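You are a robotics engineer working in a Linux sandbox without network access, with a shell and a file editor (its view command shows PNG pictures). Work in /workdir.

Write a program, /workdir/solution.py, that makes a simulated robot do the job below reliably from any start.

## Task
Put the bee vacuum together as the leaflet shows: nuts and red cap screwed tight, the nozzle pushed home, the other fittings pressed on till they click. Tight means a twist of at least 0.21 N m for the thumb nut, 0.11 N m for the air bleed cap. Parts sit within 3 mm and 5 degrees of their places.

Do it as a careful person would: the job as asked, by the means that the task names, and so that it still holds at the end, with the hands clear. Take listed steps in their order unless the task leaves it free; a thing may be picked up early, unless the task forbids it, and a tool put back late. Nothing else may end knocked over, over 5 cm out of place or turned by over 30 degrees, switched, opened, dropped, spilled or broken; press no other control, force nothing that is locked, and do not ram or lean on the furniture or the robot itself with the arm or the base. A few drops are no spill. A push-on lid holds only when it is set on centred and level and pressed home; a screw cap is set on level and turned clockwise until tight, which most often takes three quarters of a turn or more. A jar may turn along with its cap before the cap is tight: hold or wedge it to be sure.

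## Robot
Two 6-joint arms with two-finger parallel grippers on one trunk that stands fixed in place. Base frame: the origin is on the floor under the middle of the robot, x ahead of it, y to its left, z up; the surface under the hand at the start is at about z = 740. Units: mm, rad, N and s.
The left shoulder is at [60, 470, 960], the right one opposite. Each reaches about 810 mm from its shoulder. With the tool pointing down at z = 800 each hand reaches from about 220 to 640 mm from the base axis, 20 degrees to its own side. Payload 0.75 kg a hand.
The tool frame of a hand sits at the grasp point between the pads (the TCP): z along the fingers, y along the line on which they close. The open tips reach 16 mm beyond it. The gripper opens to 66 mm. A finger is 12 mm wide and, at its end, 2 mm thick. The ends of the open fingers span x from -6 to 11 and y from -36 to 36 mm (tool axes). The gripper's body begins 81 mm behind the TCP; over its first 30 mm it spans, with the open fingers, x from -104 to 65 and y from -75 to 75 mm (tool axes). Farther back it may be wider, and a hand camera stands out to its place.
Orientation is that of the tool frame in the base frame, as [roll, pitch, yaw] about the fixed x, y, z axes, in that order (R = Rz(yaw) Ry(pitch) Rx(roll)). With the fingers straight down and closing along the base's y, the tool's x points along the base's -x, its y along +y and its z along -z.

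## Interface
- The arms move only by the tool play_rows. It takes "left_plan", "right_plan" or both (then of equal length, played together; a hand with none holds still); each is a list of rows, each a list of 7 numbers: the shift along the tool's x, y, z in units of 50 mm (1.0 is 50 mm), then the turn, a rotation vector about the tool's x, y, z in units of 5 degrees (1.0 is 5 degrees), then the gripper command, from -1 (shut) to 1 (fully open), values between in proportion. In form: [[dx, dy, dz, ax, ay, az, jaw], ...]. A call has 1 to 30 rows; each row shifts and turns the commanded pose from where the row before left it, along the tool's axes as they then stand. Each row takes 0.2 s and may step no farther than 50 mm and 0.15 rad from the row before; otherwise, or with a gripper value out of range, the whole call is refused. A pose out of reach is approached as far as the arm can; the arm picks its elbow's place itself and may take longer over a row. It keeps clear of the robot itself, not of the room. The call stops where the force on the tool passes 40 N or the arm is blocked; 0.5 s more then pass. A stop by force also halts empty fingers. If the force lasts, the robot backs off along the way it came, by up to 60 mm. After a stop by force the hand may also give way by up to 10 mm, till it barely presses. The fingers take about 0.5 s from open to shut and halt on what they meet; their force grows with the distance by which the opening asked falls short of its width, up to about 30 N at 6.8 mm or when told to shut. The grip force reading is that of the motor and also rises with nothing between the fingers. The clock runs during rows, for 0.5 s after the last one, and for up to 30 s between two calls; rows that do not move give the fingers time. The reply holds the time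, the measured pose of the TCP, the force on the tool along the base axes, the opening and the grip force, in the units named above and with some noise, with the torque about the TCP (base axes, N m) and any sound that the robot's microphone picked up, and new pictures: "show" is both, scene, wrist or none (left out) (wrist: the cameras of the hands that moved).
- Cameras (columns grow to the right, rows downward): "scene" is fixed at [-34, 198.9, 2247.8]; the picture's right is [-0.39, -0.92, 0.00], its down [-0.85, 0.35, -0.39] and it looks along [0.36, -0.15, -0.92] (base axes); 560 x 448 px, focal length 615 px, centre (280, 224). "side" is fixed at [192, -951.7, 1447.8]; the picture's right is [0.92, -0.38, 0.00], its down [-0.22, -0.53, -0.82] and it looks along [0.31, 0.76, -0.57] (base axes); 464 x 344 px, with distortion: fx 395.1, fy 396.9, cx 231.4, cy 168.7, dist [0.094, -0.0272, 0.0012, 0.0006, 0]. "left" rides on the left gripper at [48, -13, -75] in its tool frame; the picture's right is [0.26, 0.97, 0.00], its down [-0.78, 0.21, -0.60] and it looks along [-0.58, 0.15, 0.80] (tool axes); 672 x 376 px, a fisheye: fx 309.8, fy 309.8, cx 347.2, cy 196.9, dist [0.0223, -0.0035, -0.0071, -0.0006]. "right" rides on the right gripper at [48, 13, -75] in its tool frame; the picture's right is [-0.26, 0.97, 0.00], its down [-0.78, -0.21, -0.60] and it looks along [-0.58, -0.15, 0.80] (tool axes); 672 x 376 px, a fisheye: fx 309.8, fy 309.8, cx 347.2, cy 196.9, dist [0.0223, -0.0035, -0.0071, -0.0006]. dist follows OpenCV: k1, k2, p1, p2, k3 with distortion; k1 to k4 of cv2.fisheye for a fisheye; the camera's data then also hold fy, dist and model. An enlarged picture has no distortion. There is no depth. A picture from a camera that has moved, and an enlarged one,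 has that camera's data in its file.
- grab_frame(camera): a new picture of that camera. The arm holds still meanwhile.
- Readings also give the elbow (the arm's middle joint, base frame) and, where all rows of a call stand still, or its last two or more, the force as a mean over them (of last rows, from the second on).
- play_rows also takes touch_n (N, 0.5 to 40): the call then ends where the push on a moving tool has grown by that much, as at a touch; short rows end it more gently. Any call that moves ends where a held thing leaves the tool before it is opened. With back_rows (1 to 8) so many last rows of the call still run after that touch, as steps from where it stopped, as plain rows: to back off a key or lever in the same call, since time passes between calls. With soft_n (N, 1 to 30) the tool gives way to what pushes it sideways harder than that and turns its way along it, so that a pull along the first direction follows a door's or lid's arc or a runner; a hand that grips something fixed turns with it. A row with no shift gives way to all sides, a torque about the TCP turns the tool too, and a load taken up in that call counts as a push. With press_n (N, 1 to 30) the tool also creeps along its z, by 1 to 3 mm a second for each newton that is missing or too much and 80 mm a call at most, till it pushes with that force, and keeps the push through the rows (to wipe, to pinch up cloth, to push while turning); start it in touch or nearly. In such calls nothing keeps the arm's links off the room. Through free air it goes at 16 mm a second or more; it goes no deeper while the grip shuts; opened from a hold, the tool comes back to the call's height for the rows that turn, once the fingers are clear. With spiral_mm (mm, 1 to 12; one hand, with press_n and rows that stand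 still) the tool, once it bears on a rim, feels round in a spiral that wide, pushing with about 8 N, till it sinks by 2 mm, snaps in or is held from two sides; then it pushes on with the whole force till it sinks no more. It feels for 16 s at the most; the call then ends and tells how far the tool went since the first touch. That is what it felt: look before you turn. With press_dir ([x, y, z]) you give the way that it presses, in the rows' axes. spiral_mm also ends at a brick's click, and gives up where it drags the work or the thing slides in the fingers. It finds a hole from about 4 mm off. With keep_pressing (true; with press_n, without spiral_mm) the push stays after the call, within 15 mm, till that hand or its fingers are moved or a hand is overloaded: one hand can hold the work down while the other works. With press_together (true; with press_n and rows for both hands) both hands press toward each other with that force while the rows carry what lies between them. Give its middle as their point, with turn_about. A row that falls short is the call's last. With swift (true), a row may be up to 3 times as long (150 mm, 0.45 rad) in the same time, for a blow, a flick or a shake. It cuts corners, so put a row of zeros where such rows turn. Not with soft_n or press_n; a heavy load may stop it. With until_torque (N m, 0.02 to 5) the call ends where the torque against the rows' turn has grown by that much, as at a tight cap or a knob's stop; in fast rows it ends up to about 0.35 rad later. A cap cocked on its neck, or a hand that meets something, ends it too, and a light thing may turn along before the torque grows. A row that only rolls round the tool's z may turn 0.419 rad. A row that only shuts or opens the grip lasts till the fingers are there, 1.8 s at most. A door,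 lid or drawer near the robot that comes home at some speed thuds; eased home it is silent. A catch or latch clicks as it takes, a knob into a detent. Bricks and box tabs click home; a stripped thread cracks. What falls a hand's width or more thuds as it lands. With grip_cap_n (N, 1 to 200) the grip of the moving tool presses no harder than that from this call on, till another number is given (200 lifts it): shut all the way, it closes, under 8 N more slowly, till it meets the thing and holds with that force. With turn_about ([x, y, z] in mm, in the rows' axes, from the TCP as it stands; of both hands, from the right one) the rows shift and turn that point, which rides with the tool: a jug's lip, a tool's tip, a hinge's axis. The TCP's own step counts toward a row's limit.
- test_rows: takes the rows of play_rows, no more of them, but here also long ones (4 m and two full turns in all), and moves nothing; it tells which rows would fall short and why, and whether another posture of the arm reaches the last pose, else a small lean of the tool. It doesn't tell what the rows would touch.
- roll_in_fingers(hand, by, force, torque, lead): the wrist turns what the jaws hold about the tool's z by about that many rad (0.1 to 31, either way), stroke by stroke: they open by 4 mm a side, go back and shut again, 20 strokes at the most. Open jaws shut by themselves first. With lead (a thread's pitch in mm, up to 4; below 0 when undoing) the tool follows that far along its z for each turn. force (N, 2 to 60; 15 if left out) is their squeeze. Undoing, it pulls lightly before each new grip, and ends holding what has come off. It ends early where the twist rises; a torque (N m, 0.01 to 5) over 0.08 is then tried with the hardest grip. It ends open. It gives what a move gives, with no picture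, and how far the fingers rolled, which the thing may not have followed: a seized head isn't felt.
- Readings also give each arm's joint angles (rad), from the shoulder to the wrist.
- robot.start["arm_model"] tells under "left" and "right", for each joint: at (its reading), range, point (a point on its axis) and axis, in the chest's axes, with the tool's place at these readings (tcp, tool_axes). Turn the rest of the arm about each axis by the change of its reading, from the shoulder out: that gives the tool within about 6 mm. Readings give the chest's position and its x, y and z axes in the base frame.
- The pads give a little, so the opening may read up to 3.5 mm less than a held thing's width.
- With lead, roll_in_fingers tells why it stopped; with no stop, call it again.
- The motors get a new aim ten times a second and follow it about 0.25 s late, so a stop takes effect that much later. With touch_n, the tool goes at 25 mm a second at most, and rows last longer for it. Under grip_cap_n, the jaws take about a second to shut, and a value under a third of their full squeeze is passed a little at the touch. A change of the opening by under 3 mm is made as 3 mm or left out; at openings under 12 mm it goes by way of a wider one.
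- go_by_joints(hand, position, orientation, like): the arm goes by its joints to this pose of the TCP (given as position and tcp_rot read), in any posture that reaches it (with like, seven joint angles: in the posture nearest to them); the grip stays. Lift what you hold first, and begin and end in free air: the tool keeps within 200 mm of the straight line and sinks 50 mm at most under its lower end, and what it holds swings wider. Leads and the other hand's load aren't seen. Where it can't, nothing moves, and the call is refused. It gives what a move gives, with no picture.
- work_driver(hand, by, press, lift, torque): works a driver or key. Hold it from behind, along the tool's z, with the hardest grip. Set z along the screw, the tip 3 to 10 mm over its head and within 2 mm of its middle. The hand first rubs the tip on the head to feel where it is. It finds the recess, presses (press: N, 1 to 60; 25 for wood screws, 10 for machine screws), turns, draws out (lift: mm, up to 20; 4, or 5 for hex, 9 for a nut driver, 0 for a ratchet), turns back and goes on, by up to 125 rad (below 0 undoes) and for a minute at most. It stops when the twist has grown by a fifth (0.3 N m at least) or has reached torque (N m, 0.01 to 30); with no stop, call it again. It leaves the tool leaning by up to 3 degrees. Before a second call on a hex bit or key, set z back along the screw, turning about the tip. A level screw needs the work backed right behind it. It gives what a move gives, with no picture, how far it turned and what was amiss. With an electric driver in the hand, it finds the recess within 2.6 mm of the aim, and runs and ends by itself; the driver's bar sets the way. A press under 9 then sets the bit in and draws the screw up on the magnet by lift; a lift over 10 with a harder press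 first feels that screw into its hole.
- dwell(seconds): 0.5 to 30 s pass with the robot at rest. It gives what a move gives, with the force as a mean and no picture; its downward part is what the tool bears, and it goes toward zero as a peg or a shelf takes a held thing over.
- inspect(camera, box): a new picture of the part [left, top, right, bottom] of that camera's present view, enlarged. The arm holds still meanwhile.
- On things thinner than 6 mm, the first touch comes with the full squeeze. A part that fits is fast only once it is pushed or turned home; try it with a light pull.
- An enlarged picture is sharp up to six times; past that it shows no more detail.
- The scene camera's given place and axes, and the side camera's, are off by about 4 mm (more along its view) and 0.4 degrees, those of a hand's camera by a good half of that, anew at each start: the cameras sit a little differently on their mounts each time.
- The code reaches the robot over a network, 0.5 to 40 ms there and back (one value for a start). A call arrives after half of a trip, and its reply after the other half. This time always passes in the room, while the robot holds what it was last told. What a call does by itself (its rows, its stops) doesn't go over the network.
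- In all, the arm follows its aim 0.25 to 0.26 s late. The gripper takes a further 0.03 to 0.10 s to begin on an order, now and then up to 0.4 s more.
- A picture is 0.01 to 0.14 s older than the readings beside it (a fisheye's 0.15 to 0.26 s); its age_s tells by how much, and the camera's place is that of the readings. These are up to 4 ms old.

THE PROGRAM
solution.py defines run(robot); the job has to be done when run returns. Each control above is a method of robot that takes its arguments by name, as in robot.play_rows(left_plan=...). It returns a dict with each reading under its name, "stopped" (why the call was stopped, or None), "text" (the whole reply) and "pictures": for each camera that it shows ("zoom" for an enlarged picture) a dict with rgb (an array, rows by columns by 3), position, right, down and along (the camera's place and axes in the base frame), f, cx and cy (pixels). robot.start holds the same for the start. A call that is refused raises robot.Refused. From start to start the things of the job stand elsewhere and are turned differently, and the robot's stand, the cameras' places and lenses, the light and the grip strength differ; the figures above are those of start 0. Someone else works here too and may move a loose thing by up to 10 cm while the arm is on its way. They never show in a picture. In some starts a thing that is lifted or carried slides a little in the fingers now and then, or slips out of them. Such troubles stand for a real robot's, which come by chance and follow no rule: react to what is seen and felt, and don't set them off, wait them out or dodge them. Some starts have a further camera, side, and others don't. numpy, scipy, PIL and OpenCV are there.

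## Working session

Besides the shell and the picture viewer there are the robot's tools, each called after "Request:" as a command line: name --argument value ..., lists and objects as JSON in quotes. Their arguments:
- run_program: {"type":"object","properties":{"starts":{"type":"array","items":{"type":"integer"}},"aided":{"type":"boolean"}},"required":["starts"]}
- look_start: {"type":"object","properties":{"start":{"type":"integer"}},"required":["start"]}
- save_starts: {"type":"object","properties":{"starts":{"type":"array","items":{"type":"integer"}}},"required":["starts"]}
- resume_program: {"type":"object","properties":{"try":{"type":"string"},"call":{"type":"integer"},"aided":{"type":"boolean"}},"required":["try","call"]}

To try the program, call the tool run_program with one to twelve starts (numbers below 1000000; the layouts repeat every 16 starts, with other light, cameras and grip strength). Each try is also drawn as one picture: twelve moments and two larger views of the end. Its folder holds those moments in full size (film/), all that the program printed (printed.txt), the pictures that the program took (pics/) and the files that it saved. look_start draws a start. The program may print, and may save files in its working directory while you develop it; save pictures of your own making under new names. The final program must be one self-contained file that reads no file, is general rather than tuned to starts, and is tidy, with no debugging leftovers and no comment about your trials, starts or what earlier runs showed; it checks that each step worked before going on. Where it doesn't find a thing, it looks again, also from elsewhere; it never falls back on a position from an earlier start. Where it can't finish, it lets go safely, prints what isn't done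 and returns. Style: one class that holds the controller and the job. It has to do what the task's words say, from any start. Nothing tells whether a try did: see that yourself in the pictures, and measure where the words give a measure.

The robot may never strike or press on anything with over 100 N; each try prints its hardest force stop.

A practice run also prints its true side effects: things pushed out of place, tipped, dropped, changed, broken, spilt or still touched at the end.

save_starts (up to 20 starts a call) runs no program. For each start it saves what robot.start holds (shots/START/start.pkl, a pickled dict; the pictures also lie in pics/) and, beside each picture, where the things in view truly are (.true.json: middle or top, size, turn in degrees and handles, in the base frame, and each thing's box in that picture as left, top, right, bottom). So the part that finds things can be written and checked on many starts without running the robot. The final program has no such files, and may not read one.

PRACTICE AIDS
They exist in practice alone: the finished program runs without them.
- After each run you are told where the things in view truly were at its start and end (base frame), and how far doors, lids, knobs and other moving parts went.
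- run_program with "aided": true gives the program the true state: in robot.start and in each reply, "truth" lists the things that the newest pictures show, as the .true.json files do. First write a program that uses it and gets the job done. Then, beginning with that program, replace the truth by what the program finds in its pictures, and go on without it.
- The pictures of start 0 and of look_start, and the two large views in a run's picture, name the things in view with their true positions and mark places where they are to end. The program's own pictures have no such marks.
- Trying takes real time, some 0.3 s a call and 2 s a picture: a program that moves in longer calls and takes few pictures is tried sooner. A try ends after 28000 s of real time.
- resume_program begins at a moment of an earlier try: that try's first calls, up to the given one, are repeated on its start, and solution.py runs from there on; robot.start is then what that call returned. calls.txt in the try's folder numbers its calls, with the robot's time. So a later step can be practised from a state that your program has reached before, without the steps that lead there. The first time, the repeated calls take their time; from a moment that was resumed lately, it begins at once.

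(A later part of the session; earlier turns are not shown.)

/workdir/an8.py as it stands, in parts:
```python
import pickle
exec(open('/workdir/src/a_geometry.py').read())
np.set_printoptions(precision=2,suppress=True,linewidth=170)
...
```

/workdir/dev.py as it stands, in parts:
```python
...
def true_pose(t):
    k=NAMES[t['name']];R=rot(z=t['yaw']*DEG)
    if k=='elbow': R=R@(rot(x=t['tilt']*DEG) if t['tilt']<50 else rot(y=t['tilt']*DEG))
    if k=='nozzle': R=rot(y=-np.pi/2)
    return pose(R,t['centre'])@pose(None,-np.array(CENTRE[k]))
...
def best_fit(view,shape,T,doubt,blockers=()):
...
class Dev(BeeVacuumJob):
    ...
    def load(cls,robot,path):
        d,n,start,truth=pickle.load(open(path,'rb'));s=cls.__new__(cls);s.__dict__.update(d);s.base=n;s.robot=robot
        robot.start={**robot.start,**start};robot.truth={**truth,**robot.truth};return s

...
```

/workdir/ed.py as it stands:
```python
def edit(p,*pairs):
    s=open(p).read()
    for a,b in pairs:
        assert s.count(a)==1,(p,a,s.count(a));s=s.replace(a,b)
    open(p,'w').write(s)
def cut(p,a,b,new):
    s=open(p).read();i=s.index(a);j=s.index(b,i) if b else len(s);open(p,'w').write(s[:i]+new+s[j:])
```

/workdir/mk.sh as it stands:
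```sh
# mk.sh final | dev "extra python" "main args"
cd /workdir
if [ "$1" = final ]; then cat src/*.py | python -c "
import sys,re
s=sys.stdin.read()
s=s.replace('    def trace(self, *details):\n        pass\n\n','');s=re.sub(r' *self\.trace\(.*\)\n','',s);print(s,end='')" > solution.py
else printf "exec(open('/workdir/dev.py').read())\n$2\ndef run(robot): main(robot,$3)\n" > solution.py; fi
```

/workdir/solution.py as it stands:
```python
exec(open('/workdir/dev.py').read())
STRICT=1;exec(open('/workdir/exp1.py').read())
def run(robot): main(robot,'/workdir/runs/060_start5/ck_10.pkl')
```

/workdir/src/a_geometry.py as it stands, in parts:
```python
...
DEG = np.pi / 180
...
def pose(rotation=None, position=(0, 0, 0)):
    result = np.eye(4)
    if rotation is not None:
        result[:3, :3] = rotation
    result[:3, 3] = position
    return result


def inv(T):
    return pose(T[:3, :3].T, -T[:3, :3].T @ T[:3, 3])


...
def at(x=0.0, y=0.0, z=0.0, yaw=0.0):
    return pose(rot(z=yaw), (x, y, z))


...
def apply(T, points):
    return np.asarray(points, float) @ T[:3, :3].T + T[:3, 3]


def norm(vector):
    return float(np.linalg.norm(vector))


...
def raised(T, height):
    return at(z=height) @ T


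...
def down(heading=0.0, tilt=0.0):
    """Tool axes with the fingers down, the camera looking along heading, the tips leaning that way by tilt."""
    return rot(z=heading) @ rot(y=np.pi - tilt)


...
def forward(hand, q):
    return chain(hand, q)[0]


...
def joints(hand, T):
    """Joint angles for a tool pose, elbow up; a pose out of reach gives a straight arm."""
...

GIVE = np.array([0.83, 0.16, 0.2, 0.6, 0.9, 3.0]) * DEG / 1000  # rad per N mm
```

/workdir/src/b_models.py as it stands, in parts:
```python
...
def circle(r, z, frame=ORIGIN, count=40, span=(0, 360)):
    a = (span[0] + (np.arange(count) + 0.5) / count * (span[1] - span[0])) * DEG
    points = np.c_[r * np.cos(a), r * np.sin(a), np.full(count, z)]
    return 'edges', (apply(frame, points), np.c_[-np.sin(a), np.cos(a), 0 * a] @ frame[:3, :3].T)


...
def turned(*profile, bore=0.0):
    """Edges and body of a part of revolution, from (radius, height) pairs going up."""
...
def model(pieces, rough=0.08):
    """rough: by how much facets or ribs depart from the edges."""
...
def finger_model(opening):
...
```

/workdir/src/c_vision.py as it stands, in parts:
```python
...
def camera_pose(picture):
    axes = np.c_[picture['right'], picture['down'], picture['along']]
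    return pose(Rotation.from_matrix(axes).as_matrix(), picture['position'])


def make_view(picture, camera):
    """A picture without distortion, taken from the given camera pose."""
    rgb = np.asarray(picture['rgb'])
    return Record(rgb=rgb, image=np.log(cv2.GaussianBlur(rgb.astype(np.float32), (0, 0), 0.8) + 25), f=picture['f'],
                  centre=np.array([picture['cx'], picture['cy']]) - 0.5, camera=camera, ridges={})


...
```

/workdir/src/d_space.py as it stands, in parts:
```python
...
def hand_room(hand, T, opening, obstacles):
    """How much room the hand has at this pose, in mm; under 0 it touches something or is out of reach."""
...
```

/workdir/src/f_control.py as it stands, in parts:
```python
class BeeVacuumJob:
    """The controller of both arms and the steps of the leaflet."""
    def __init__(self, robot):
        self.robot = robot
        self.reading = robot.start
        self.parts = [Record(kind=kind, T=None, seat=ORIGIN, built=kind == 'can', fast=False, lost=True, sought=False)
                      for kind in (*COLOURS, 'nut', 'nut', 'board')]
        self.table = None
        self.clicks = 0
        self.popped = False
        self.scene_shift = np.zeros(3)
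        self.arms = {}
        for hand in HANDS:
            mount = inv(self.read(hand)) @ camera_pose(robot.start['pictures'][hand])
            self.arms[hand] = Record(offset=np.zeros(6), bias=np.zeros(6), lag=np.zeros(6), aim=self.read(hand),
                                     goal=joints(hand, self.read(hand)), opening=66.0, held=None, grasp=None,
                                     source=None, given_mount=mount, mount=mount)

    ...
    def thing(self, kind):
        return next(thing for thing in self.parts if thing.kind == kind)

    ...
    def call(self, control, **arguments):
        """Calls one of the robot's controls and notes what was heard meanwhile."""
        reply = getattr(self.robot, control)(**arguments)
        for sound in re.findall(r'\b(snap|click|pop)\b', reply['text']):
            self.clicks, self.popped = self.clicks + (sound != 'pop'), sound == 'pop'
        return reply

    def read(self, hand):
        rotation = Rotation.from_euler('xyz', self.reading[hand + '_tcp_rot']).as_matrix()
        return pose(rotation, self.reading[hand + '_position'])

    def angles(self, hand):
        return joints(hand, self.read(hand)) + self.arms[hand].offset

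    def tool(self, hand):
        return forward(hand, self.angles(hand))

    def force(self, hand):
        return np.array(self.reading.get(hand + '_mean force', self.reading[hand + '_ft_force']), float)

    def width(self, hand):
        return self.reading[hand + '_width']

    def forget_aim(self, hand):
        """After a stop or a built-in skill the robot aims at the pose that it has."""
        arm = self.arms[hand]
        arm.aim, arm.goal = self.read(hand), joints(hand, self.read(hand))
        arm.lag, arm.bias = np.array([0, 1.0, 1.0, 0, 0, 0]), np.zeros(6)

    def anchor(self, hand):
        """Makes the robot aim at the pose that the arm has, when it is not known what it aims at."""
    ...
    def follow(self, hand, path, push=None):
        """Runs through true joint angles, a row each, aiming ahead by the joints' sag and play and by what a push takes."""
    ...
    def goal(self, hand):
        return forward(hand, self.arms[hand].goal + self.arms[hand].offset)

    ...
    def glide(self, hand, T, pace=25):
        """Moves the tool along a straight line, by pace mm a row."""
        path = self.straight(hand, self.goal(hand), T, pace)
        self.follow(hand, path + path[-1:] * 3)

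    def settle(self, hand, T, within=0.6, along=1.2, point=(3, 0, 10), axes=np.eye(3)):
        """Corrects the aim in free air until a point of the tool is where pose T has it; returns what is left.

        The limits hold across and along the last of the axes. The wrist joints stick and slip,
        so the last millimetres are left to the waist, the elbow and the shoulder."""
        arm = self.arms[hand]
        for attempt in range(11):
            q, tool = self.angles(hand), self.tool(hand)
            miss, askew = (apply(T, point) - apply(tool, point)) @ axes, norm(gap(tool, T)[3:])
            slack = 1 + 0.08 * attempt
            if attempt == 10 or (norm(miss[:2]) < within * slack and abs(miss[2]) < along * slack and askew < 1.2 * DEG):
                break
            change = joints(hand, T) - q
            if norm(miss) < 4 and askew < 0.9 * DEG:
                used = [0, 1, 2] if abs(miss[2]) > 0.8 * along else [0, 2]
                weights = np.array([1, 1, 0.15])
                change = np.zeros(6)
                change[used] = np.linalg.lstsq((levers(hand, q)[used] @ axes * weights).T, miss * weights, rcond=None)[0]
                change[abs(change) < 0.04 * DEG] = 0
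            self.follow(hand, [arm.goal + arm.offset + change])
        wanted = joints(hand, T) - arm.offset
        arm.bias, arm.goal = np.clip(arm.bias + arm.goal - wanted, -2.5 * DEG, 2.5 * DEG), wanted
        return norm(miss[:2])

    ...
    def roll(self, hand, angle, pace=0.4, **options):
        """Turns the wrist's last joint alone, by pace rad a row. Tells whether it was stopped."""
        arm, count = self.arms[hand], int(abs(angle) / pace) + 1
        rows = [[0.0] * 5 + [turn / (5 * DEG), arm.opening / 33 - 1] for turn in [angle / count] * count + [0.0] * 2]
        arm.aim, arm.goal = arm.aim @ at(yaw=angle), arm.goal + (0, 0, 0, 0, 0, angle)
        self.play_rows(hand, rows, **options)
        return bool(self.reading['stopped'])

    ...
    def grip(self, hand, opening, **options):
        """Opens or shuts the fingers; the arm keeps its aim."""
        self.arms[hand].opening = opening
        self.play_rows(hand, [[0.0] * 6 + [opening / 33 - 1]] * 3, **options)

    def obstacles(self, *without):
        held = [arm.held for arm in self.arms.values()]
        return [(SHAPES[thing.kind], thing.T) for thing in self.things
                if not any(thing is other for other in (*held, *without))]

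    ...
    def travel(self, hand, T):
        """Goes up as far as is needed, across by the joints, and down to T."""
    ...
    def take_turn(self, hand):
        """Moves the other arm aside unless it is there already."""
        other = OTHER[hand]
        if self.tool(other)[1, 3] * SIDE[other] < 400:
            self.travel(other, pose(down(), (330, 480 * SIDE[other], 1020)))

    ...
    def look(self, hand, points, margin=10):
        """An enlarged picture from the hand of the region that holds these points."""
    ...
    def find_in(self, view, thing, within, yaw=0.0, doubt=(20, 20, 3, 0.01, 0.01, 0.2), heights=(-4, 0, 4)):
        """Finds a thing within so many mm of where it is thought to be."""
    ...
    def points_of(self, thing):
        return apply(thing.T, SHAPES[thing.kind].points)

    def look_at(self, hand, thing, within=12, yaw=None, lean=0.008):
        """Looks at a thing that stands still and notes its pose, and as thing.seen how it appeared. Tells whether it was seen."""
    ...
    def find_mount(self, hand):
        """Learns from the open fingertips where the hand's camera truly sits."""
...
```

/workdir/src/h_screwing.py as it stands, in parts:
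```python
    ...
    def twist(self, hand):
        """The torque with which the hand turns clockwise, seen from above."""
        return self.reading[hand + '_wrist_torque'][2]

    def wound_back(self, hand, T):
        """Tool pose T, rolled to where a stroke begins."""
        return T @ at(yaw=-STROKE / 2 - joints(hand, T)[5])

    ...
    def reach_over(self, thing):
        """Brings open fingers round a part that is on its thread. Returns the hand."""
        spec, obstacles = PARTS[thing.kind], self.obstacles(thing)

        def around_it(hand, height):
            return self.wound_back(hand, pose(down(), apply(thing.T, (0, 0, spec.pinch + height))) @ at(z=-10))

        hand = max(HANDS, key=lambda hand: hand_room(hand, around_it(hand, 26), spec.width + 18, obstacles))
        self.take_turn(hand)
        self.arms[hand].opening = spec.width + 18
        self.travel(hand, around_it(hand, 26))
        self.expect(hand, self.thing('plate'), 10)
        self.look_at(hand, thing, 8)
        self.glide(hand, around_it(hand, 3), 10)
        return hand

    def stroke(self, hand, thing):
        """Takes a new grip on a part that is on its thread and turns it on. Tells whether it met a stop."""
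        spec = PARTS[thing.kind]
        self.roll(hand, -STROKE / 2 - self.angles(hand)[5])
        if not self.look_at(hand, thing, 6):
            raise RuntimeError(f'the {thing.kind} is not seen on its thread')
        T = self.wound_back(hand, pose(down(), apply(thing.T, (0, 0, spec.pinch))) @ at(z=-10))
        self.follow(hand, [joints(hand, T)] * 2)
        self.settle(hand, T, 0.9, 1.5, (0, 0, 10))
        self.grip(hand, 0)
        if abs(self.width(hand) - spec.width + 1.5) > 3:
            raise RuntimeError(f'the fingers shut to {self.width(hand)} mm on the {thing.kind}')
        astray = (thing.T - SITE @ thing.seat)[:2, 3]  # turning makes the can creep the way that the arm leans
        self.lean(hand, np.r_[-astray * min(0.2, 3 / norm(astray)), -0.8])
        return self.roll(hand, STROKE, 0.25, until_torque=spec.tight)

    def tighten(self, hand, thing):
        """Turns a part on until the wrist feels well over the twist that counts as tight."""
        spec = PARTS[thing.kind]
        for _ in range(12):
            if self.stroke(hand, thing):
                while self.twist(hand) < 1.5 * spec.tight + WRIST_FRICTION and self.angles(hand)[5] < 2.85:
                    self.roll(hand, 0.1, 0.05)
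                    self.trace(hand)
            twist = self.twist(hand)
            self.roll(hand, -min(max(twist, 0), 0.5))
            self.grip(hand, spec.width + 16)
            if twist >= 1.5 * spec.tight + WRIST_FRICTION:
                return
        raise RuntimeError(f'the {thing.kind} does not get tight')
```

```bash
cd /workdir && cat src/b_models.py && cat > exp1.py <<'EOF'
def hand_picture(self, hand, box):
    r=self.call('inspect', camera=hand, box=[int(v) for v in box]);picture=r['pictures']['zoom'];arm=self.arms[hand]
    if not hasattr(self,'told'): self.told=1;print(list(r.keys()),r['text'][:300],[k for k in picture])
    view=make_view(picture,self.tool(hand)@arm.mount);view.read,view.tool=joints(hand,self.read(hand)),self.tool(hand)
    view.fingers=(finger_model(self.width(hand)),view.tool);view.given=inv(self.read(hand))@camera_pose(picture);return view
Dev.hand_picture=hand_picture
OUT=[]
def orbit(s,h,th,point,height):
    T=s.wound_back(h,pose(down(),apply(th.T,point)+[0,0,height]));s.arms[h].opening=66
    if hand_room(h,T,66,s.obstacles())<0: print('no room',th.kind,h);return
    s.take_turn(h);s.travel(h,T);s.look_at(h,th,20);A=[];B=[];G=[]
    for k in range(6):
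        if k: s.roll(h,STROKE/5)
        v=s.look(h,s.points_of(th),8);f=s.find_in(v,th,6,0 if PARTS[th.kind].round else .05,(8,8,8,.05,.05,.05))
        OUT.append((h,th.kind,{k:getattr(v,k) for k in('rgb','f','cx','cy','camera','tool','read','given') if hasattr(v,k)},f.T,f.share))
        G.append(gap(s.arms[h].given_mount,v.given))
        if f.share>.6: A.append(np.c_[np.eye(2),v.tool[:2,:2]]);B.append(apply(f.T,point))
    B=np.array(B);x,*_=np.linalg.lstsq(np.vstack(A),B[:,:2].ravel(),rcond=None);res=np.vstack(A)@x-B[:,:2].ravel()
    t=min(s.robot.truth[th.kind],key=lambda t:norm(t['centre']-th.T[:3,3]))
    print(h,th.kind,'n',len(B),'err in tool xy',x[2:],'res %.2f'%res.std(),'z',B[:,2].mean().round(1),'true z',apply(true_pose(t),point)[2].round(1),'cam dist',(inv(v.camera)@[*B[-1],1])[:3].round(0),'rot var',(np.ptp(G,axis=0)[3:]/DEG))
    s.roll(h,-STROKE/2)
def ex(s):
    nut=[t for t in s.parts if t.kind=='nut'][0]
    s.arms['left'].opening=66;s.glide('left',raised(s.goal('left'),20));m=s.arms['left'].mount;s.find_mount('left');print('mount change',gap(m,s.arms['left'].mount))
    orbit(s,'left',nut,(0,0,11),25);orbit(s,'left',nut,(0,0,11),70);orbit(s,'left',s.thing('plate'),(0,0,6),60);orbit(s,'left',s.thing('plate'),(0,0,6),110)
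    for k in('cap','filter'): th=s.thing(k);orbit(s,'left',th,(0,0,11),30)
    orbit(s,'right',s.thing('plate'),(0,0,6),70)
    for k in('muffler',): th=s.thing(k);orbit(s,'right',th,(0,0,14),35)
    orbit(s,'right',s.thing('nozzle'),(0,0,45),45)
    orbit(s,'right',s.thing('elbow'),(0,-20,45),50)
    pickle.dump(OUT,open('orbit.pkl','wb'))
    raise SystemError
Dev.assemble=ex
EOF
bash mk.sh dev "STRICT=1;exec(open('/workdir/exp1.py').read())" "'/workdir/runs/060_start5/ck_10.pkl'"; cat src/c_vision.py
```

```text
# ---------------------------------------------------------------- edge models of the parts

ORIGIN = np.eye(4)


def circle(r, z, frame=ORIGIN, count=40, span=(0, 360)):
    a = (span[0] + (np.arange(count) + 0.5) / count * (span[1] - span[0])) * DEG
    points = np.c_[r * np.cos(a), r * np.sin(a), np.full(count, z)]
    return 'edges', (apply(frame, points), np.c_[-np.sin(a), np.cos(a), 0 * a] @ frame[:3, :3].T)


def line(p, q, frame=ORIGIN, count=10):
    p, q = apply(frame, [p, q])
    share = (np.arange(count)[:, None] + 1) / (count + 1)
    return 'edges', (p + share * (q - p), np.tile((q - p) / norm(q - p), (count, 1)))


def flank(r0, z0, r1, z1, frame=ORIGIN, count=8):
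    """The two outlines of a cone, which depend on the point of view."""
    return 'flanks', (r0, z0, r1, z1, frame, count)


def tube(outer, inner, z0, z1, frame=ORIGIN):
    return 'tubes', (outer, inner, z0, z1, inv(frame))


def solid(planes, frame=ORIGIN):
    """The convex body of all points p with plane[:3] . p < plane[3]."""
    planes = np.array(planes, float)
    normals = planes[:, :3] @ frame[:3, :3].T
    return 'solids', (normals, planes[:, 3] + normals @ frame[:3, 3])


def block(low, high, frame=ORIGIN):
    return solid(np.r_[np.c_[np.eye(3), high], -np.c_[np.eye(3), low]], frame)


def turned(*profile, bore=0.0):
    """Edges and body of a part of revolution, from (radius, height) pairs going up."""
    pieces = [circle(r, z, count=67) for r, z in profile]
    for (r0, z0), (r1, z1) in zip(profile, profile[1:]):
        if z1 > z0:
            pieces.append(tube(min(r0, r1), bore, z0, z1))
        if z1 > z0 + 3.5:
            pieces.append(flank(r0, z0, r1, z1))
    return pieces


def model(pieces, rough=0.08):
    """rough: by how much facets or ribs depart from the edges."""
    shape = Record(rough=rough, **{kind: [data for name, data in pieces if name == kind]
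                                   for kind in ('edges', 'flanks', 'tubes', 'solids')})
    shape.points = np.vstack([points for points, _ in shape.edges])
    shape.low, shape.high = shape.points.min(0), shape.points.max(0)
    return shape


LUGS = [at(yaw=angle * DEG) @ at(98) for angle in (90, 200, 340)]
BETWEEN_LUGS = ((100, 190), (210, 330), (350, 440))
MOTOR_SEAT = at(-44, 24)
BLEED_NECK = at(0, -57)
BATTERY_BAY = at(49, 20)
ELBOW_TUBE = pose(rot(x=np.pi / 2), (0, 0, 55))
PEG = at(65, 0, 8)
LEAN_ON_PEG = pose(rot(x=7 * DEG))
CRADLE = pose(rot(y=-np.pi / 2), (0, 1, 25))


def can_model():
    pieces = [tube(75, 72, 0, 120), tube(83, 72, 108.5, 114), tube(75, 0, 0, 3), circle(75, 0), flank(75, 0, 75, 100),
              circle(75, 120), circle(72, 120, count=60), circle(60, 20)]
    pieces += [circle(83, z, count=20, span=span) for span in BETWEEN_LUGS for z in (108.5, 114)]
    for lug in LUGS:
        pieces += [block((-20, -11, 107), (11, 11, 112.5), lug), line((11, -11, 112.5), (11, 11, 112.5), lug, 6),
                   tube(3, 0, 112.5, 134, lug), flank(3, 112.5, 3, 133, lug, 5), circle(2, 136, lug, 8)]
        pieces += [line((-15, y, 112.5), (11, y, 112.5), lug, 6) for y in (-11, 11)]
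    return model(pieces)


def plate_model():
    seat, neck = MOTOR_SEAT, BLEED_NECK
    pieces = [tube(83, 0, 0, 5), tube(82, 0, 0, 6),
              tube(15, 12, 6, 25), circle(13.8, 26, count=24), circle(11.9, 26), circle(15, 6, count=24),
              tube(24, 20, 6, 12.8, seat), tube(22.8, 21.2, 6, 14, seat), circle(24, 6, seat), circle(20, 6, seat),
              circle(23.3, 13.5, seat, 24), circle(4, 6, seat, 8),
              tube(11, 7, 6, 15.5, neck), circle(9.5, 17, neck, 14), circle(6.9, 17, neck, 20)]
    pieces += [circle(4, 6, seat @ at(yaw=k * 60 * DEG) @ at(12), 8) for k in range(6)]
    pieces += [circle(r, z, count=20, span=span) for span in BETWEEN_LUGS for r, z in ((82, 6), (83, 5))]
    for lug in LUGS:
        pieces += [circle(12, 6, lug, 14, (-86, 86)), circle(12, 0, lug, 8, (-86, 86)), tube(12, 0, 0, 6, lug),
                   block((-18, -11, 0), (0, 11, 6), lug)]
        pieces += [line((-16, y, 6), (-4, y, 6), lug, 4) for y in (-11, 11)]
    for bay in (BATTERY_BAY, BATTERY_BAY @ at(yaw=np.pi)):
        pieces += [block((15.5, -26.5, 6), (18.5, 26.5, 16), bay), block((-18.5, 23.5, 6), (18.5, 26.5, 16), bay)]
        for x, y, z in ((18.5, 26.5, 6), (18.5, 26.5, 18), (15.5, 23.5, 6)):
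            pieces += [line((x, -y, z), (x, y, z), bay, 8), line((-x, y, z), (x, y, z), bay, 6)]
    return model(pieces)


def battery_model():
    pieces = [block((-15, -23, 0), (15, 23, 16.4)), block((-14.5, -22.5, 0), (14.5, 22.5, 49))]
    for frame in (ORIGIN, at(yaw=np.pi)):
        for x, y, z in ((15, 23, 0), (15, 23, 16.4), (14.5, 22.5, 49)):
            pieces += [line((x, -y, z), (x, y, z), frame, 14), line((-x, y, z), (x, y, z), frame)]
        for y in (-1, 1):
            pieces += [line((15, 23 * y, 0), (15, 23 * y, 16), frame, 4), line((14.4, 22.5 * y, 16), (14.4, 22.5 * y, 49), frame)]
    return model(pieces, 0.2)


def elbow_model():
    pieces = [circle(18.5, 0), circle(18.5, 23, count=24), circle(15.2, 0, count=20), flank(18.5, 0, 18.5, 23, count=10),
              tube(18.5, 15.2, 0, 23.5), tube(14, 0, 21, 40), flank(14, 27, 14, 40, count=4)]
    for k, angle in enumerate((np.arange(18) + 0.5) * 5 * DEG):
        frame = pose(rot(x=angle), (0, -15 * (1 - np.cos(angle)), 40 + 15 * np.sin(angle)))
        pieces += [flank(14, -2, 14, 2, frame, 1)] + [tube(13.8, 0, -3, 3, frame)] * (k % 3 == 1)
    return model(pieces + [tube(14, 0, 15, 75, ELBOW_TUBE), flank(14, 15, 14, 75, ELBOW_TUBE, 24),
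                           circle(14, 75, ELBOW_TUBE), circle(11.4, 75, ELBOW_TUBE, 24)])


def board_model():
    pieces = [block((-100, -27.7, 0), (93, 27.7, 8)), tube(14, 0, 0, 16, PEG), circle(14, 16, PEG), circle(14, 0, PEG, 20),
              flank(14, 0, 14, 16, PEG, 5), circle(2.9, 8, at(25), 8), circle(2.9, 8, at(-91), 8)]
    pieces += [line((-100, y, 8), (93, y, 8), count=24) for y in (-27.7, 27.7)]
    pieces += [line((x, -27.7, 8), (x, 27.7, 8)) for x in (-100, 93)]
    pieces += [block((x - 3, -22.5, 8), (x + 3, 22.5, 21)) for x in (-49, -5.5)]
    return model(pieces, 0.15)


def leaflet_model():
    face = pose(rot(y=31 * DEG), (0, 0, 2))
    corners = [(0, -210, 0), (0, 210, 0), (0, 210, 297), (0, -210, 297)]
    behind = [(0, 1, 0, 210), (0, -1, 0, 210), (0, 0, -1, 0), (1, 0, 0, 155), (*-face[:3, 0], 0)]
    return model([line(p, q, face, 40) for p, q in zip(corners, corners[1:] + corners[:1])] + [solid(behind)], 1.0)


def finger_corners(opening, back):
    """Corners of both fingers' cross-sections at a distance back from the tips."""
    return [(x, side * (opening / 2 + y), 16 - back) for side in (1, -1)
            for x in (-1.5 - 0.342 * back, 8.5 + 0.202 * back) for y in (0.091 * back, 1.67 + 0.429 * back)]


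def finger_model(opening):
    tip, middle, far = (np.reshape(finger_corners(opening, back), (2, 4, 3)) for back in (0, 25, 30))
    pieces = []
    for k, side in enumerate((1, -1)):
        pieces += [line(tip[k, 2], tip[k, 0], count=8), line(tip[k, 0], far[k, 0], count=20),
                   line(tip[k, 3], middle[k, 3], count=20), line(tip[k, 2], tip[k, 3], count=2),
                   solid([(0, 0, 1, 16), (0, 0, -1, 90), (1, 0, 0.202, 11.7), (-1, 0, 0.342, 7),
                          (0, -side, -0.06, -opening / 2 - 1.7), (0, side, 0.429, opening / 2 + 8.5)])]
    return model(pieces, 0.02)


SHAPES = {
    'can': can_model(),
    'cage': model([tube(50, 48, 86, 100), circle(50, 100, count=60), circle(48, 100, count=60), circle(49.5, 0),
                   circle(50, 86), flank(50, 5, 50, 100), tube(50, 48, 0, 86), tube(49, 0, 0, 3)]),
    'cage top': model(turned((50, 6), (50, 9), bore=11.85) + turned((15, 9), (15, 22), bore=11.85) + [circle(11.85, 22)]),
    'ring': model([tube(83.5, 75.5, 0, 8)] + [circle(r, z, count=120) for r in (83.5, 75.5) for z in (0, 8)]),
    'plate': plate_model(),
    'stud': model([circle(2, 7, count=30), circle(3, 5.4, count=20), flank(3, 0.5, 3, 5.4), tube(3, 0, 0, 5.4)], 0.05),
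    'nut': model(turned((13.72, 5), (13.72, 16), bore=3.26) + [circle(3.26, 16, count=16)], 0.3),
    'cap': model(turned((14.3, 0), (14.3, 15.1)), 0.25),
    'filter': model(turned((19.5, 1.5), (19.5, 16.5)) + [circle(18, 0), circle(18, 18), tube(18, 0, 0, 18)], 0.15),
    'motor': model(turned((27, 0), (27, 33.3), (27, 45.7)) + [tube(27, 0, 45, 62), tube(25, 0, 62, 64.7), tube(17.5, 0, 64, 75)]
                   + [flank(27, 46, 27, 62), circle(26.2, 63.3, count=30), circle(17.2, 74.6, count=24)]
                   + [circle(r + d, 75.2, count=16) for r in (3.5, 7.5, 11.5) for d in (-0.7, 0.7)], 0.15),
    'battery': battery_model(),
    'muffler': model(turned((22.5, 0), (22.5, 22), (19, 26)), 0.15),
    'elbow': elbow_model(),
    'board': board_model(),
    'leaflet': leaflet_model(),
    'tin': model(turned((43, 0), (43, 55)), 0.6),
    'nozzle': model([circle(17, 0), flank(17, 0, 17, 60), flank(17, 60, 11, 90), circle(11, 90),
                     circle(8.7, 90, count=20), tube(17, 8.7, 0, 60), tube(11, 8.7, 60, 90)]),
}


# ---------------------------------------------------------------- fitting models to pictures

def camera_pose(picture):
    axes = np.c_[picture['right'], picture['down'], picture['along']]
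    return pose(Rotation.from_matrix(axes).as_matrix(), picture['position'])


def make_view(picture, camera):
    """A picture without distortion, taken from the given camera pose."""
    rgb = np.asarray(picture['rgb'])
    return Record(rgb=rgb, image=np.log(cv2.GaussianBlur(rgb.astype(np.float32), (0, 0), 0.8) + 25), f=picture['f'],
                  centre=np.array([picture['cx'], picture['cy']]) - 0.5, camera=camera, ridges={})


def pixels(view, points):
    """Where points, given in the camera's axes, lie in the picture."""
    return view.centre + view.f * points[..., :2] / np.maximum(points[..., 2:], 1)


def in_picture(view, uv, margin=3):
    return np.all((uv > margin) & (uv < np.array(view.image.shape[1::-1]) - 1 - margin), axis=-1)


def outline(shape, eye):
    """Points and directions of a shape's edges as seen from eye, and which of them exist from there."""
    points, tangents = [p for p, _ in shape.edges], [t for _, t in shape.edges]
    exists = [np.ones(len(p), bool) for p in points]
    for r0, z0, r1, z1, frame, count in shape.flanks:
        x, y, z = apply(inv(frame), eye)
        cosine = (r0 + (r1 - r0) / (z1 - z0) * (z - z0)) / max(np.hypot(x, y), 1e-6)
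        for side in (1, -1):
            a = np.arctan2(y, x) + side * np.arccos(np.clip(cosine, -1, 1))
            p, t = line((r0 * np.cos(a), r0 * np.sin(a), z0), (r1 * np.cos(a), r1 * np.sin(a), z1), frame, count)[1]
            points.append(p)
            tangents.append(t)
            exists.append(np.full(count, abs(cosine) < 0.95))
    return np.vstack(points), np.vstack(tangents), np.concatenate(exists)


def hidden_by(shape, points, eye, margin=0.25):
    """Which of the points the shape's bodies hide from eye; all in the shape's axes."""
    hidden = np.zeros(len(points), bool)
    for outer, inner, z0, z1, frame in shape.tubes:
        p = apply(frame, points)
        ray = apply(frame, eye) - p
        rise = np.where(abs(ray[:, 2]) < 1e-6, 1e-6, ray[:, 2])
        a, b = (z0 + margin - p[:, 2]) / rise, (z1 - margin - p[:, 2]) / rise
        enter, leave = np.maximum(np.minimum(a, b), 0), np.minimum(np.maximum(a, b), 1)
        nearest = np.clip(-(p[:, :2] * ray[:, :2]).sum(1) / ((ray[:, :2] ** 2).sum(1) + 1e-9), enter, leave)
        r = [np.hypot(*(p[:, :2] + t[:, None] * ray[:, :2]).T) for t in (enter, leave, nearest)]
        hidden |= (leave > enter) & (r[2] < outer - margin) & (np.maximum(r[0], r[1]) > inner + margin)
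    for normals, limits in shape.solids:
        slope = (eye - points) @ normals.T
        slope = np.where(abs(slope) < 1e-6, 1e-6, slope)
        t = (limits - margin - points @ normals.T) / slope
        hidden |= np.where(slope < 0, t, 0).max(1, initial=0) < np.where(slope > 0, t, 1).min(1, initial=1)
    return hidden


def visible_edges(view, shape, T, blockers=()):
    """The edge points of a shape at pose T that the view shows, with their pixels and normals there."""
    seen = inv(view.camera) @ T
    eye = inv(seen)[:3, 3]
    points, tangents, shown = outline(shape, eye)
    local = apply(seen, points)
    uv = pixels(view, local)
    shown &= (local[:, 2] > 10) & in_picture(view, uv) & ~hidden_by(shape, points, eye)
    for other, place in blockers:
        shown &= ~hidden_by(other, apply(inv(place) @ T, points), apply(inv(place), view.camera[:3, 3]), -0.3)
    along = pixels(view, local + 0.1 * tangents @ seen[:3, :3].T) - uv
    along /= np.linalg.norm(along, axis=1)[:, None] + 1e-9
    return points[shown], uv[shown], np.c_[-along[:, 1], along[:, 0]][shown]


def nearest_edges(view, uv, normals, reach):
    """Signed distance from each pixel to the picture's edge along its normal, and that edge's weight."""
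    steps = np.arange(-int(reach) - 3, int(reach) + 4)
    profile = 0
    for aside in (-2, 0, 2):
        spots = uv[:, None] + steps[:, None] * normals[:, None] + aside * normals[:, None, ::-1] * (1, -1)
        profile = profile + cv2.remap(view.image, spots.astype(np.float32), None, cv2.INTER_LINEAR,
                                      borderMode=cv2.BORDER_REPLICATE) / 3
    slope = np.linalg.norm(profile[:, 2:] - profile[:, :-2], axis=2)
    middle = slope[:, 1:-1]
    peaks = (middle >= slope[:, :-2]) & (middle > slope[:, 2:]) & (middle > 0.045)
    score = peaks * np.sqrt(np.minimum(middle, 0.5)) * np.exp(-0.5 * (steps[2:-2] / (0.6 * reach)) ** 2)
    best, rows = score.argmax(1) + 1, np.arange(len(uv))
    before, top, after = slope[rows, best - 1], slope[rows, best], slope[rows, best + 1]
    shift = np.clip(0.5 * (before - after) / np.minimum(before - 2 * top + after, -1e-6), -0.5, 0.5)
    return steps[1:-1][best] + shift, np.where(score.max(1) > 0, np.minimum(top / 0.15, 1), 0)


def ridge_maps(view, blur):
    """Edge strength of the half-size picture for eight directions, spread over so many of its pixels."""
    if blur not in view.ridges:
        if blur:
            maps = [cv2.GaussianBlur(cv2.dilate(m, np.ones((blur, blur))), (0, 0), 0.5 + blur / 2) for m in ridge_maps(view, 0)]
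        else:
            small = cv2.resize(view.image, None, fx=0.5, fy=0.5, interpolation=cv2.INTER_AREA)
            gx, gy = cv2.Sobel(small, -1, 1, 0) / 4, cv2.Sobel(small, -1, 0, 1) / 4
            xx, xy, yy = (gx * gx).sum(2), (gx * gy).sum(2), (gy * gy).sum(2)
            strength = np.sqrt(xx + yy) + 1e-6
            maps = [np.minimum(strength / 0.35, 1) * ((xx * c * c + 2 * xy * c * s + yy * s * s) / strength ** 2) ** 4
                    for c, s in zip(np.cos(np.arange(8) * np.pi / 8), np.sin(np.arange(8) * np.pi / 8))]
        view.ridges[blur] = np.array(maps, np.float32)
    return view.ridges[blur]


def shifts(xs, ys, zs=(0,), yaws=(0,)):
    """All combinations of these shifts and turns about z, as poses."""
    x, y, z, yaw = np.array(np.meshgrid(xs, ys, zs, yaws), float).reshape(4, -1)
    result = np.tile(np.eye(4), (len(x), 1, 1))
    result[:, :3, 3] = np.c_[x, y, z]
    result[:, 0, 0] = result[:, 1, 1] = np.cos(yaw)
    result[:, 1, 0], result[:, 0, 1] = np.sin(yaw), -np.sin(yaw)
    return result


def span(half, pitch):
    count = int(np.ceil(half / pitch))
    return np.arange(-count, count + 1) * pitch


def search(view, shape, T, candidates, blockers=(), blur=3):
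    """The one among candidate poses near T whose edges agree best with the picture, and its score."""
    points, _, normals = visible_edges(view, shape, T, blockers)
    if len(points) < 8:
        return T, 0.0
    every, maps = 1 + len(points) // 250, ridge_maps(view, int(np.clip(blur / 1.5, 1, 9)) | 1)
    points, normals = points[::every], normals[::every]
    direction = np.round(np.arctan2(normals[:, 1], normals[:, 0]) / (np.pi / 8)).astype(int) % 8
    scores = []
    for first in range(0, len(candidates), 1000):
        seen = inv(view.camera) @ candidates[first:first + 1000]
        uv = pixels(view, points @ seen[:, :3, :3].transpose(0, 2, 1) + seen[:, None, :3, 3])
        inside = in_picture(view, uv)
        uv = np.where(inside[..., None], uv / 2, 0).astype(int)
        scores.append(np.where(inside, maps[direction, uv[..., 1], uv[..., 0]], 0.12).mean(1))
    scores = np.concatenate(scores)
    return candidates[scores.argmax()], float(scores.max())


def around(T, within, pitch, heights=(0,), yaws=(0,)):
    """Poses on a level grid about pose T, raised by each of the heights and turned by each of the yaws."""
    return pose(None, T[:3, 3]) @ shifts(span(within, pitch), span(within, pitch), heights, yaws) @ pose(T[:3, :3])


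def fit(view, shape, T, doubt, blockers=(), reaches=(12, 8, 5, 3, 2.5), prior=None):
    """Draws a shape's pose onto the picture's edges. doubt: how far, along the base's axes, it may be from the prior."""
    prior = T if prior is None else prior
    axes = np.kron(np.eye(2), prior[:3, :3]) / np.array(doubt, float)[:, None]
    firmness = axes.T @ axes
    for reach in reaches:
        points, uv, normals = visible_edges(view, shape, T, blockers)
        if len(points) < 8:
            return Record(T=T, share=0.0, count=0, information=np.zeros((6, 6)))
        rough = shape.rough * view.f / norm(apply(T, points.mean(0)) - view.camera[:3, 3])
        distance, weight = nearest_edges(view, uv, normals, reach + 1.5 * rough)
        wanted = (uv * normals).sum(1) + distance
        for round_ in range(4):
            seen = inv(view.camera) @ T
            local = apply(seen, points)
            miss = wanted - (pixels(view, local) * normals).sum(1)
            pull = view.f / local[:, 2:] * np.c_[normals, -(normals * local[:, :2]).sum(1) / local[:, 2]] @ seen[:3, :3]
            jacobian = np.c_[pull, np.cross(points, pull)]
            trust = weight / (1 + (miss / max(0.6 + 2 * rough, 0.6 * reach / (1 + round_))) ** 2) / 4
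            information = jacobian.T @ (jacobian * trust[:, None])
            T = T @ step(np.linalg.solve(information + firmness, jacobian.T @ (trust * miss) + firmness @ gap(T, prior)))
    agree = (abs(miss) < 1.3 + 1.3 * rough) & (weight > 0)
    return Record(T=T, share=float(agree.mean()), count=int(agree.sum()), information=information)


def best_fit(view, shape, T, doubt, blockers=()):
    """Fits from several distances, since edges that lie close together are easily mistaken for one another."""
    ray, best = apply(T, (shape.low + shape.high) / 2) - view.camera[:3, 3], None
    for nearer, reach in ((0, 6), (0, 14), (0.015, 10), (-0.015, 10), (0.035, 10), (-0.035, 10)):
        found = fit(view, shape, pose(None, -nearer * ray) @ T, doubt, blockers, (reach, reach, 5, 3, 2.5), T)
        best = found if best is None or found.share > best.share + 0.02 else best
        if best.share > 0.88:
            break
    return best
```

Request:
resume_program --try "060_start5" --call 511 --aided true

```text
start 5: the program ran to its end; ended at 1031 s after 139 calls; force stops 0; side effects: none; picture: runs/064_start5/film.png
truly, at the start (base frame, mm): vacuum can middle [441.0, 139.0, 808.0], turned -89.0 degrees; mesh catch cage middle [489.0, 317.0, 790.0], turned -89.0 degrees; seal ring middle [326.0, 364.0, 744.0], turned -3.0 degrees; vacuum top plate middle [404.0, -108.0, 753.0], turned 6.0 degrees; fan filter middle [395.0, 588.0, 749.0], turned -158.0 degrees; suction nozzle middle [400.0, -284.0, 765.0], turned -90.0 degrees; catch cage top middle [638.0, 438.0, 751.0], turned -59.0 degrees; thumb nut middle [440.0, 513.0, 748.0], turned 3.0 degrees; thumb nut middle [615.0, 224.0, 748.0], turned 99.0 degrees; thumb nut middle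 [242.0, 170.0, 748.0], turned -84.0 degrees; air bleed cap middle [531.0, 672.0, 748.0], turned -39.0 degrees; fan motor middle [638.0, 118.0, 777.0], turned 76.0 degrees; exhaust muffler middle [427.0, -416.0, 753.0], turned 130.0 degrees; battery pack middle [573.0, -90.0, 765.0], turned 178.0 degrees; inlet elbow middle [557.0, -377.0, 761.0], turned 55.0 degrees
truly, at the end (base frame, mm): vacuum can middle [347.0, 109.0, 808.0], turned -58.0 degrees; mesh catch cage middle [335.0, 102.0, 796.0], turned -66.0 degrees; seal ring middle [337.0, 102.0, 859.0], turned 16.0 degrees; vacuum top plate middle [348.0, 108.0, 876.0], turned -58.0 degrees; fan filter middle [395.0, 588.0, 749.0], turned -158.0 degrees; suction nozzle middle [400.0, -284.0, 765.0], turned -90.0 degrees; catch cage top middle [335.0, 102.0, 851.0], turned -75.0 degrees; thumb nut middle [258.0, 162.0, 879.0], turned 1.0 degrees; thumb nut middle [356.0, 6.0, 879.0], turned 99.0 degrees; thumb nut middle [419.0, 154.0, 879.0], turned -22.0 degrees; air bleed cap middle [531.0, 672.0, 748.0], turned -39.0 degrees; fan motor middle [638.0, 118.0, 777.0], turned 76.0 degrees; exhaust muffler middle [427.0, -416.0, 753.0], turned 130.0 degrees; battery pack middle [573.0, -90.0, 765.0], turned 178.0 degrees; inlet elbow middle [557.0, -377.0, 761.0], turned 55.0 degrees; bee vacuum leaflet middle [758.0, -155.0, 873.0], turned -80.0 degrees
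['stopped', 'text', '1.74 times; it has an f, cx and cy of its own', 'truth', 'pictures'] 1.74 times; it has an f, cx and cy of its own ['position', 'right', 'down', 'along', 'f', 'cx', 'cy', 'age_s', 'rgb']
mount change [-0.05  0.04 -0.13 -0.    0.   -0.  ]
left nut n 6 err in tool xy [ 1.59 -0.38] res 0.17 z 884.4 true z 882.0 cam dist [  1. -16. 107.] rot var [0.16 0.18 0.06]
left nut n 6 err in tool xy [ 1.62 -0.69] res 0.09 z 885.7 true z 882.0 cam dist [  1. -50. 147.] rot var [0.17 0.15 0.15]
left plate n 6 err in tool xy [ 0.33 -0.1 ] res 0.07 z 869.0 true z 868.8 cam dist [  0. -39. 138.] rot var [0.17 0.15 0.18]
left plate n 6 err in tool xy [ 0.57 -0.39] res 0.08 z 869.0 true z 868.8 cam dist [  0. -73. 181.] rot var [0.15 0.11 0.11]
left cap n 6 err in tool xy [ 0.85 -0.12] res 0.12 z 754.2 true z 751.0 cam dist [  8. -25. 100.] rot var [0.2  0.19 0.13]
left filter n 6 err in tool xy [ 0.19 -0.05] res 0.05 z 752.4 true z 751.0 cam dist [  4. -28. 105.] rot var [0.18 0.25 0.14]
no room plate right
right muffler n 6 err in tool xy [ 0.06 -0.04] res 0.06 z 752.8 true z 754.0 cam dist [  9. -26. 126.] rot var [0.15 0.13 0.11]
right nozzle n 6 err in tool xy [ 0.18 -0.09] res 0.12 z 763.8 true z 765.0 cam dist [  7. -31. 136.] rot var [0.23 0.07 0.12]
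right elbow n 6 err in tool xy [ 0.16 -0.01] res 0.14 z 773.6 true z 774.5 cam dist [  8. -35. 140.] rot var [0.15 0.14 0.12]
end: call 650 clock 1030.8 cpu 8
```

```bash
cd /workdir && cat > m_orbit.py <<'EOF'
import glob,pickle
exec(''.join(open(f).read() for f in sorted(glob.glob('/workdir/src/*.py'))))
np.set_printoptions(precision=2,suppress=True)
D=pickle.load(open('runs/064_start5/orbit.pkl','rb'))
def views(rs):
    out=[]
    for h,k,d,T,sh in rs:
        H,W=d['rgb'].shape[:2];out.append((d,T))
    return out
print(D[0][2].keys())
EOF
python m_orbit.py; cat runs/064_start5/pics/$(ls runs/064_start5/pics | grep json | sed -n 3p); ls runs/064_start5/pics | grep -c zoom.json
```

```text
dict_keys(['rgb', 'f', 'camera', 'tool', 'read', 'given'])
{"position": [458.8, 118.4, 978.2], "right": [-0.7344, -0.6787, -0.0057], "down": [-0.5377, 0.5765, 0.6153], "along": [-0.4143, 0.4549, -0.7883], "f": 877.5, "cx": 334.7, "cy": 541.5, "age_s": 0.25}64
```

```bash
cd /workdir && cat > m_orbit.py <<'EOF'
import glob,pickle,json
exec(''.join(open(f).read() for f in sorted(glob.glob('/workdir/src/*.py'))))
np.set_printoptions(precision=2,suppress=True)
D=pickle.load(open('runs/064_start5/orbit.pkl','rb'))
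J=[json.load(open(f)) for f in sorted(glob.glob('runs/064_start5/pics/*zoom.json'))]
def mk(d):
    j=min((j for j in J if abs(j['f']-d['f'])<.06),key=lambda j:norm(np.array(j['position'])-d['camera'][:3,3]))
    v=make_view({**j,'rgb':d['rgb']},d['camera']);v.tool=d['tool'];return v
def test(rs,shape,point):
    A=[];B=[];S=[]
    for h,k,d,T,sh in rs:
        v=mk(d);f=best_fit(v,shape,T,(8,8,8,.05,.05,.05),[(finger_model(66),v.tool)]);A.append(np.c_[np.eye(2),v.tool[:2,:2]]);B.append(apply(f.T,point));S.append(f.share)
    B=np.array(B);x,*_=np.linalg.lstsq(np.vstack(A),B[:,:2].ravel(),rcond=None);res=np.vstack(A)@x-B[:,:2].ravel()
    return 'err %s res %.2f z %.1f share %.3f'%(x[2:],res.std(),B[:,2].mean(),np.mean(S))
N=[r for r in D if r[1]=='nut'];C=[r for r in D if r[1]=='cap']
for r,z0,b in((13.72,5,3.26),(14.05,5,3.3),(14.1,4.8,3.35),(14.1,4.5,3.35),(14.1,5.2,3.35),(14.2,4.8,3.4)):
    sh=model(turned((r,z0),(r,16),bore=b)+[circle(b,16,count=16)],.3);print(r,z0,b,test(N[:6],sh,(0,0,11)),test(N[6:],sh,(0,0,11)))
for r,z in((14.3,15.1),(14.5,15.3),(14.55,15.6),(14.55,15.0),(14.6,16)):
    print(r,z,test(C,model(turned((r,0),(r,z)),.25),(0,0,11)))
EOF
python m_orbit.py
```

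```text
13.72 5 3.26 err [ 1.57 -0.37] res 0.17 z 884.3 share 0.973 err [ 1.63 -0.69] res 0.09 z 885.7 share 0.994
14.05 5 3.3 err [ 0.55 -0.06] res 0.16 z 882.3 share 0.973 err [ 0.58 -0.38] res 0.09 z 882.4 share 0.991
14.1 4.8 3.35 err [0.34 0.  ] res 0.17 z 881.9 share 0.971 err [ 0.37 -0.32] res 0.09 z 881.8 share 0.994
14.1 4.5 3.35 err [0.29 0.02] res 0.15 z 881.8 share 0.962 err [ 0.33 -0.3 ] res 0.10 z 881.8 share 0.992
14.1 5.2 3.35 err [ 0.47 -0.05] res 0.16 z 882.1 share 0.972 err [ 0.45 -0.34] res 0.10 z 882.0 share 0.991
14.2 4.8 3.4 err [0.04 0.09] res 0.16 z 881.3 share 0.971 err [ 0.05 -0.22] res 0.09 z 880.8 share 0.991
14.3 15.1 err [ 0.84 -0.12] res 0.12 z 754.2 share 0.990
14.5 15.3 err [0.21 0.08] res 0.12 z 752.8 share 0.990
14.55 15.6 err [-0.01  0.13] res 0.12 z 752.1 share 0.990
14.55 15.0 err [0.15 0.1 ] res 0.11 z 752.9 share 0.990
14.6 16 err [-0.26  0.21] res 0.13 z 751.2 share 0.988
```

```bash
cd /workdir && python - <<'EOF'
from ed import *
edit('src/b_models.py',("turned((13.72, 5), (13.72, 16), bore=3.26) + [circle(3.26, 16, count=16)]","turned((14.1, 4.9), (14.1, 16), bore=3.35) + [circle(3.35, 16, count=16)]"),
 ("turned((14.3, 0), (14.3, 15.1))","turned((14.5, 0), (14.5, 15.3))"))
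edit('src/f_control.py',("""        arm = self.arms[hand]
        read = joints(hand, camera_pose(picture) @ inv(arm.given_mount))
        view = make_view(picture, forward(hand, read + arm.offset) @ arm.mount)
        view.read, view.tool = read, forward(hand, read + arm.offset)
""","""        view = make_view(picture, self.tool(hand) @ self.arms[hand].mount)
        view.read, view.tool = joints(hand, self.read(hand)), self.tool(hand)
"""),
("source=None, given_mount=mount, mount=mount)","source=None, mount=mount)"),
("""        arm = self.arms[hand]
        for attempt in range(11):
""","""        arm = self.arms[hand]
        wanted = joints(hand, T) - arm.offset
        for attempt in range(11):
"""),
("""            self.follow(hand, [arm.goal + arm.offset + change])
        wanted = joints(hand, T) - arm.offset
""","""            if attempt > 1 and np.any(abs(arm.goal + change - wanted) > MOST_CORRECTION):
                self.follow(hand, [q] * 2)
                return norm(miss)
            self.follow(hand, [arm.goal + arm.offset + change])
"""),
)
edit('src/a_geometry.py',("# rad per N mm\n","# rad per N mm\nMOST_CORRECTION = np.array([3, 2, 2, 4, 4, 5]) * DEG  # an arm that needs more is held up by something\n"))
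cut('src/h_screwing.py',"    def stroke(self","    def tighten",'''    def stroke(self, hand, thing):
        """Takes a new grip on a part that is on its thread and turns it on. Tells whether it met a stop."""
        spec = PARTS[thing.kind]
        self.roll(hand, -STROKE / 2 - self.angles(hand)[5])
        between_tips = apply(self.tool(hand), (0, 0, 10))
        if not self.look_at(hand, thing, 6) or norm(thing.T[:2, 3] - between_tips[:2]) > 7:
            raise RuntimeError(f'the {thing.kind} is not seen between the fingers')
        T = self.wound_back(hand, pose(down(), apply(thing.T, (0, 0, spec.pinch))) @ at(z=-10))
        self.follow(hand, [joints(hand, T)] * 2)
        if self.settle(hand, T, 0.6, 1.2, (0, 0, 10)) > 2.5:
            raise RuntimeError(f'the fingers do not get round the {thing.kind}')
        self.grip(hand, 0)
        if abs(self.width(hand) - spec.width + 1.5) > 3:
            raise RuntimeError(f'the fingers shut to {self.width(hand)} mm on the {thing.kind}')
        stopped = self.roll(hand, STROKE, 0.25, until_torque=spec.tight)
        thing.T = pose(thing.T[:3, :3], apply(self.tool(hand), (0, 0, 10 + spec.pinch)))
        return stopped

''')
edit('src/h_screwing.py',("""        self.glide(hand, around_it(hand, 3), 10)
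""","""        self.settle(hand, around_it(hand, 26), 2, 3)
        self.glide(hand, around_it(hand, 2), 10)
"""))
EOF
cat > exp2.py <<'EOF'
def tr(s,h,th,tag):
    s.robot.grab_frame(camera=h);t=s.robot.truth;C=true_pose(t['can'][0]);n=min(t[th.kind],key=lambda n:norm(n['centre']-th.T[:3,3]))
    print('   %-4s can'%tag,C[:2,3].round(0),t['can'][0]['yaw'],t['can'][0]['tilt'],'z',n['centre'][2],'w',s.width(h),'F',s.force(h).round(0),'tw',s.twist(h),'q5 %.1f'%s.angles(h)[5],'clk',s.reading['clock'])
_stroke=BeeVacuumJob.stroke
def stroke(s,hand,thing):
    r=_stroke(s,hand,thing);tr(s,hand,thing,'roll');return r
Dev.stroke=stroke
EOF
bash mk.sh dev "STRICT=1;exec(open('/workdir/exp2.py').read())" "'/workdir/runs/056_start5/ck_07.pkl',17"
```

```text
(no output)
```

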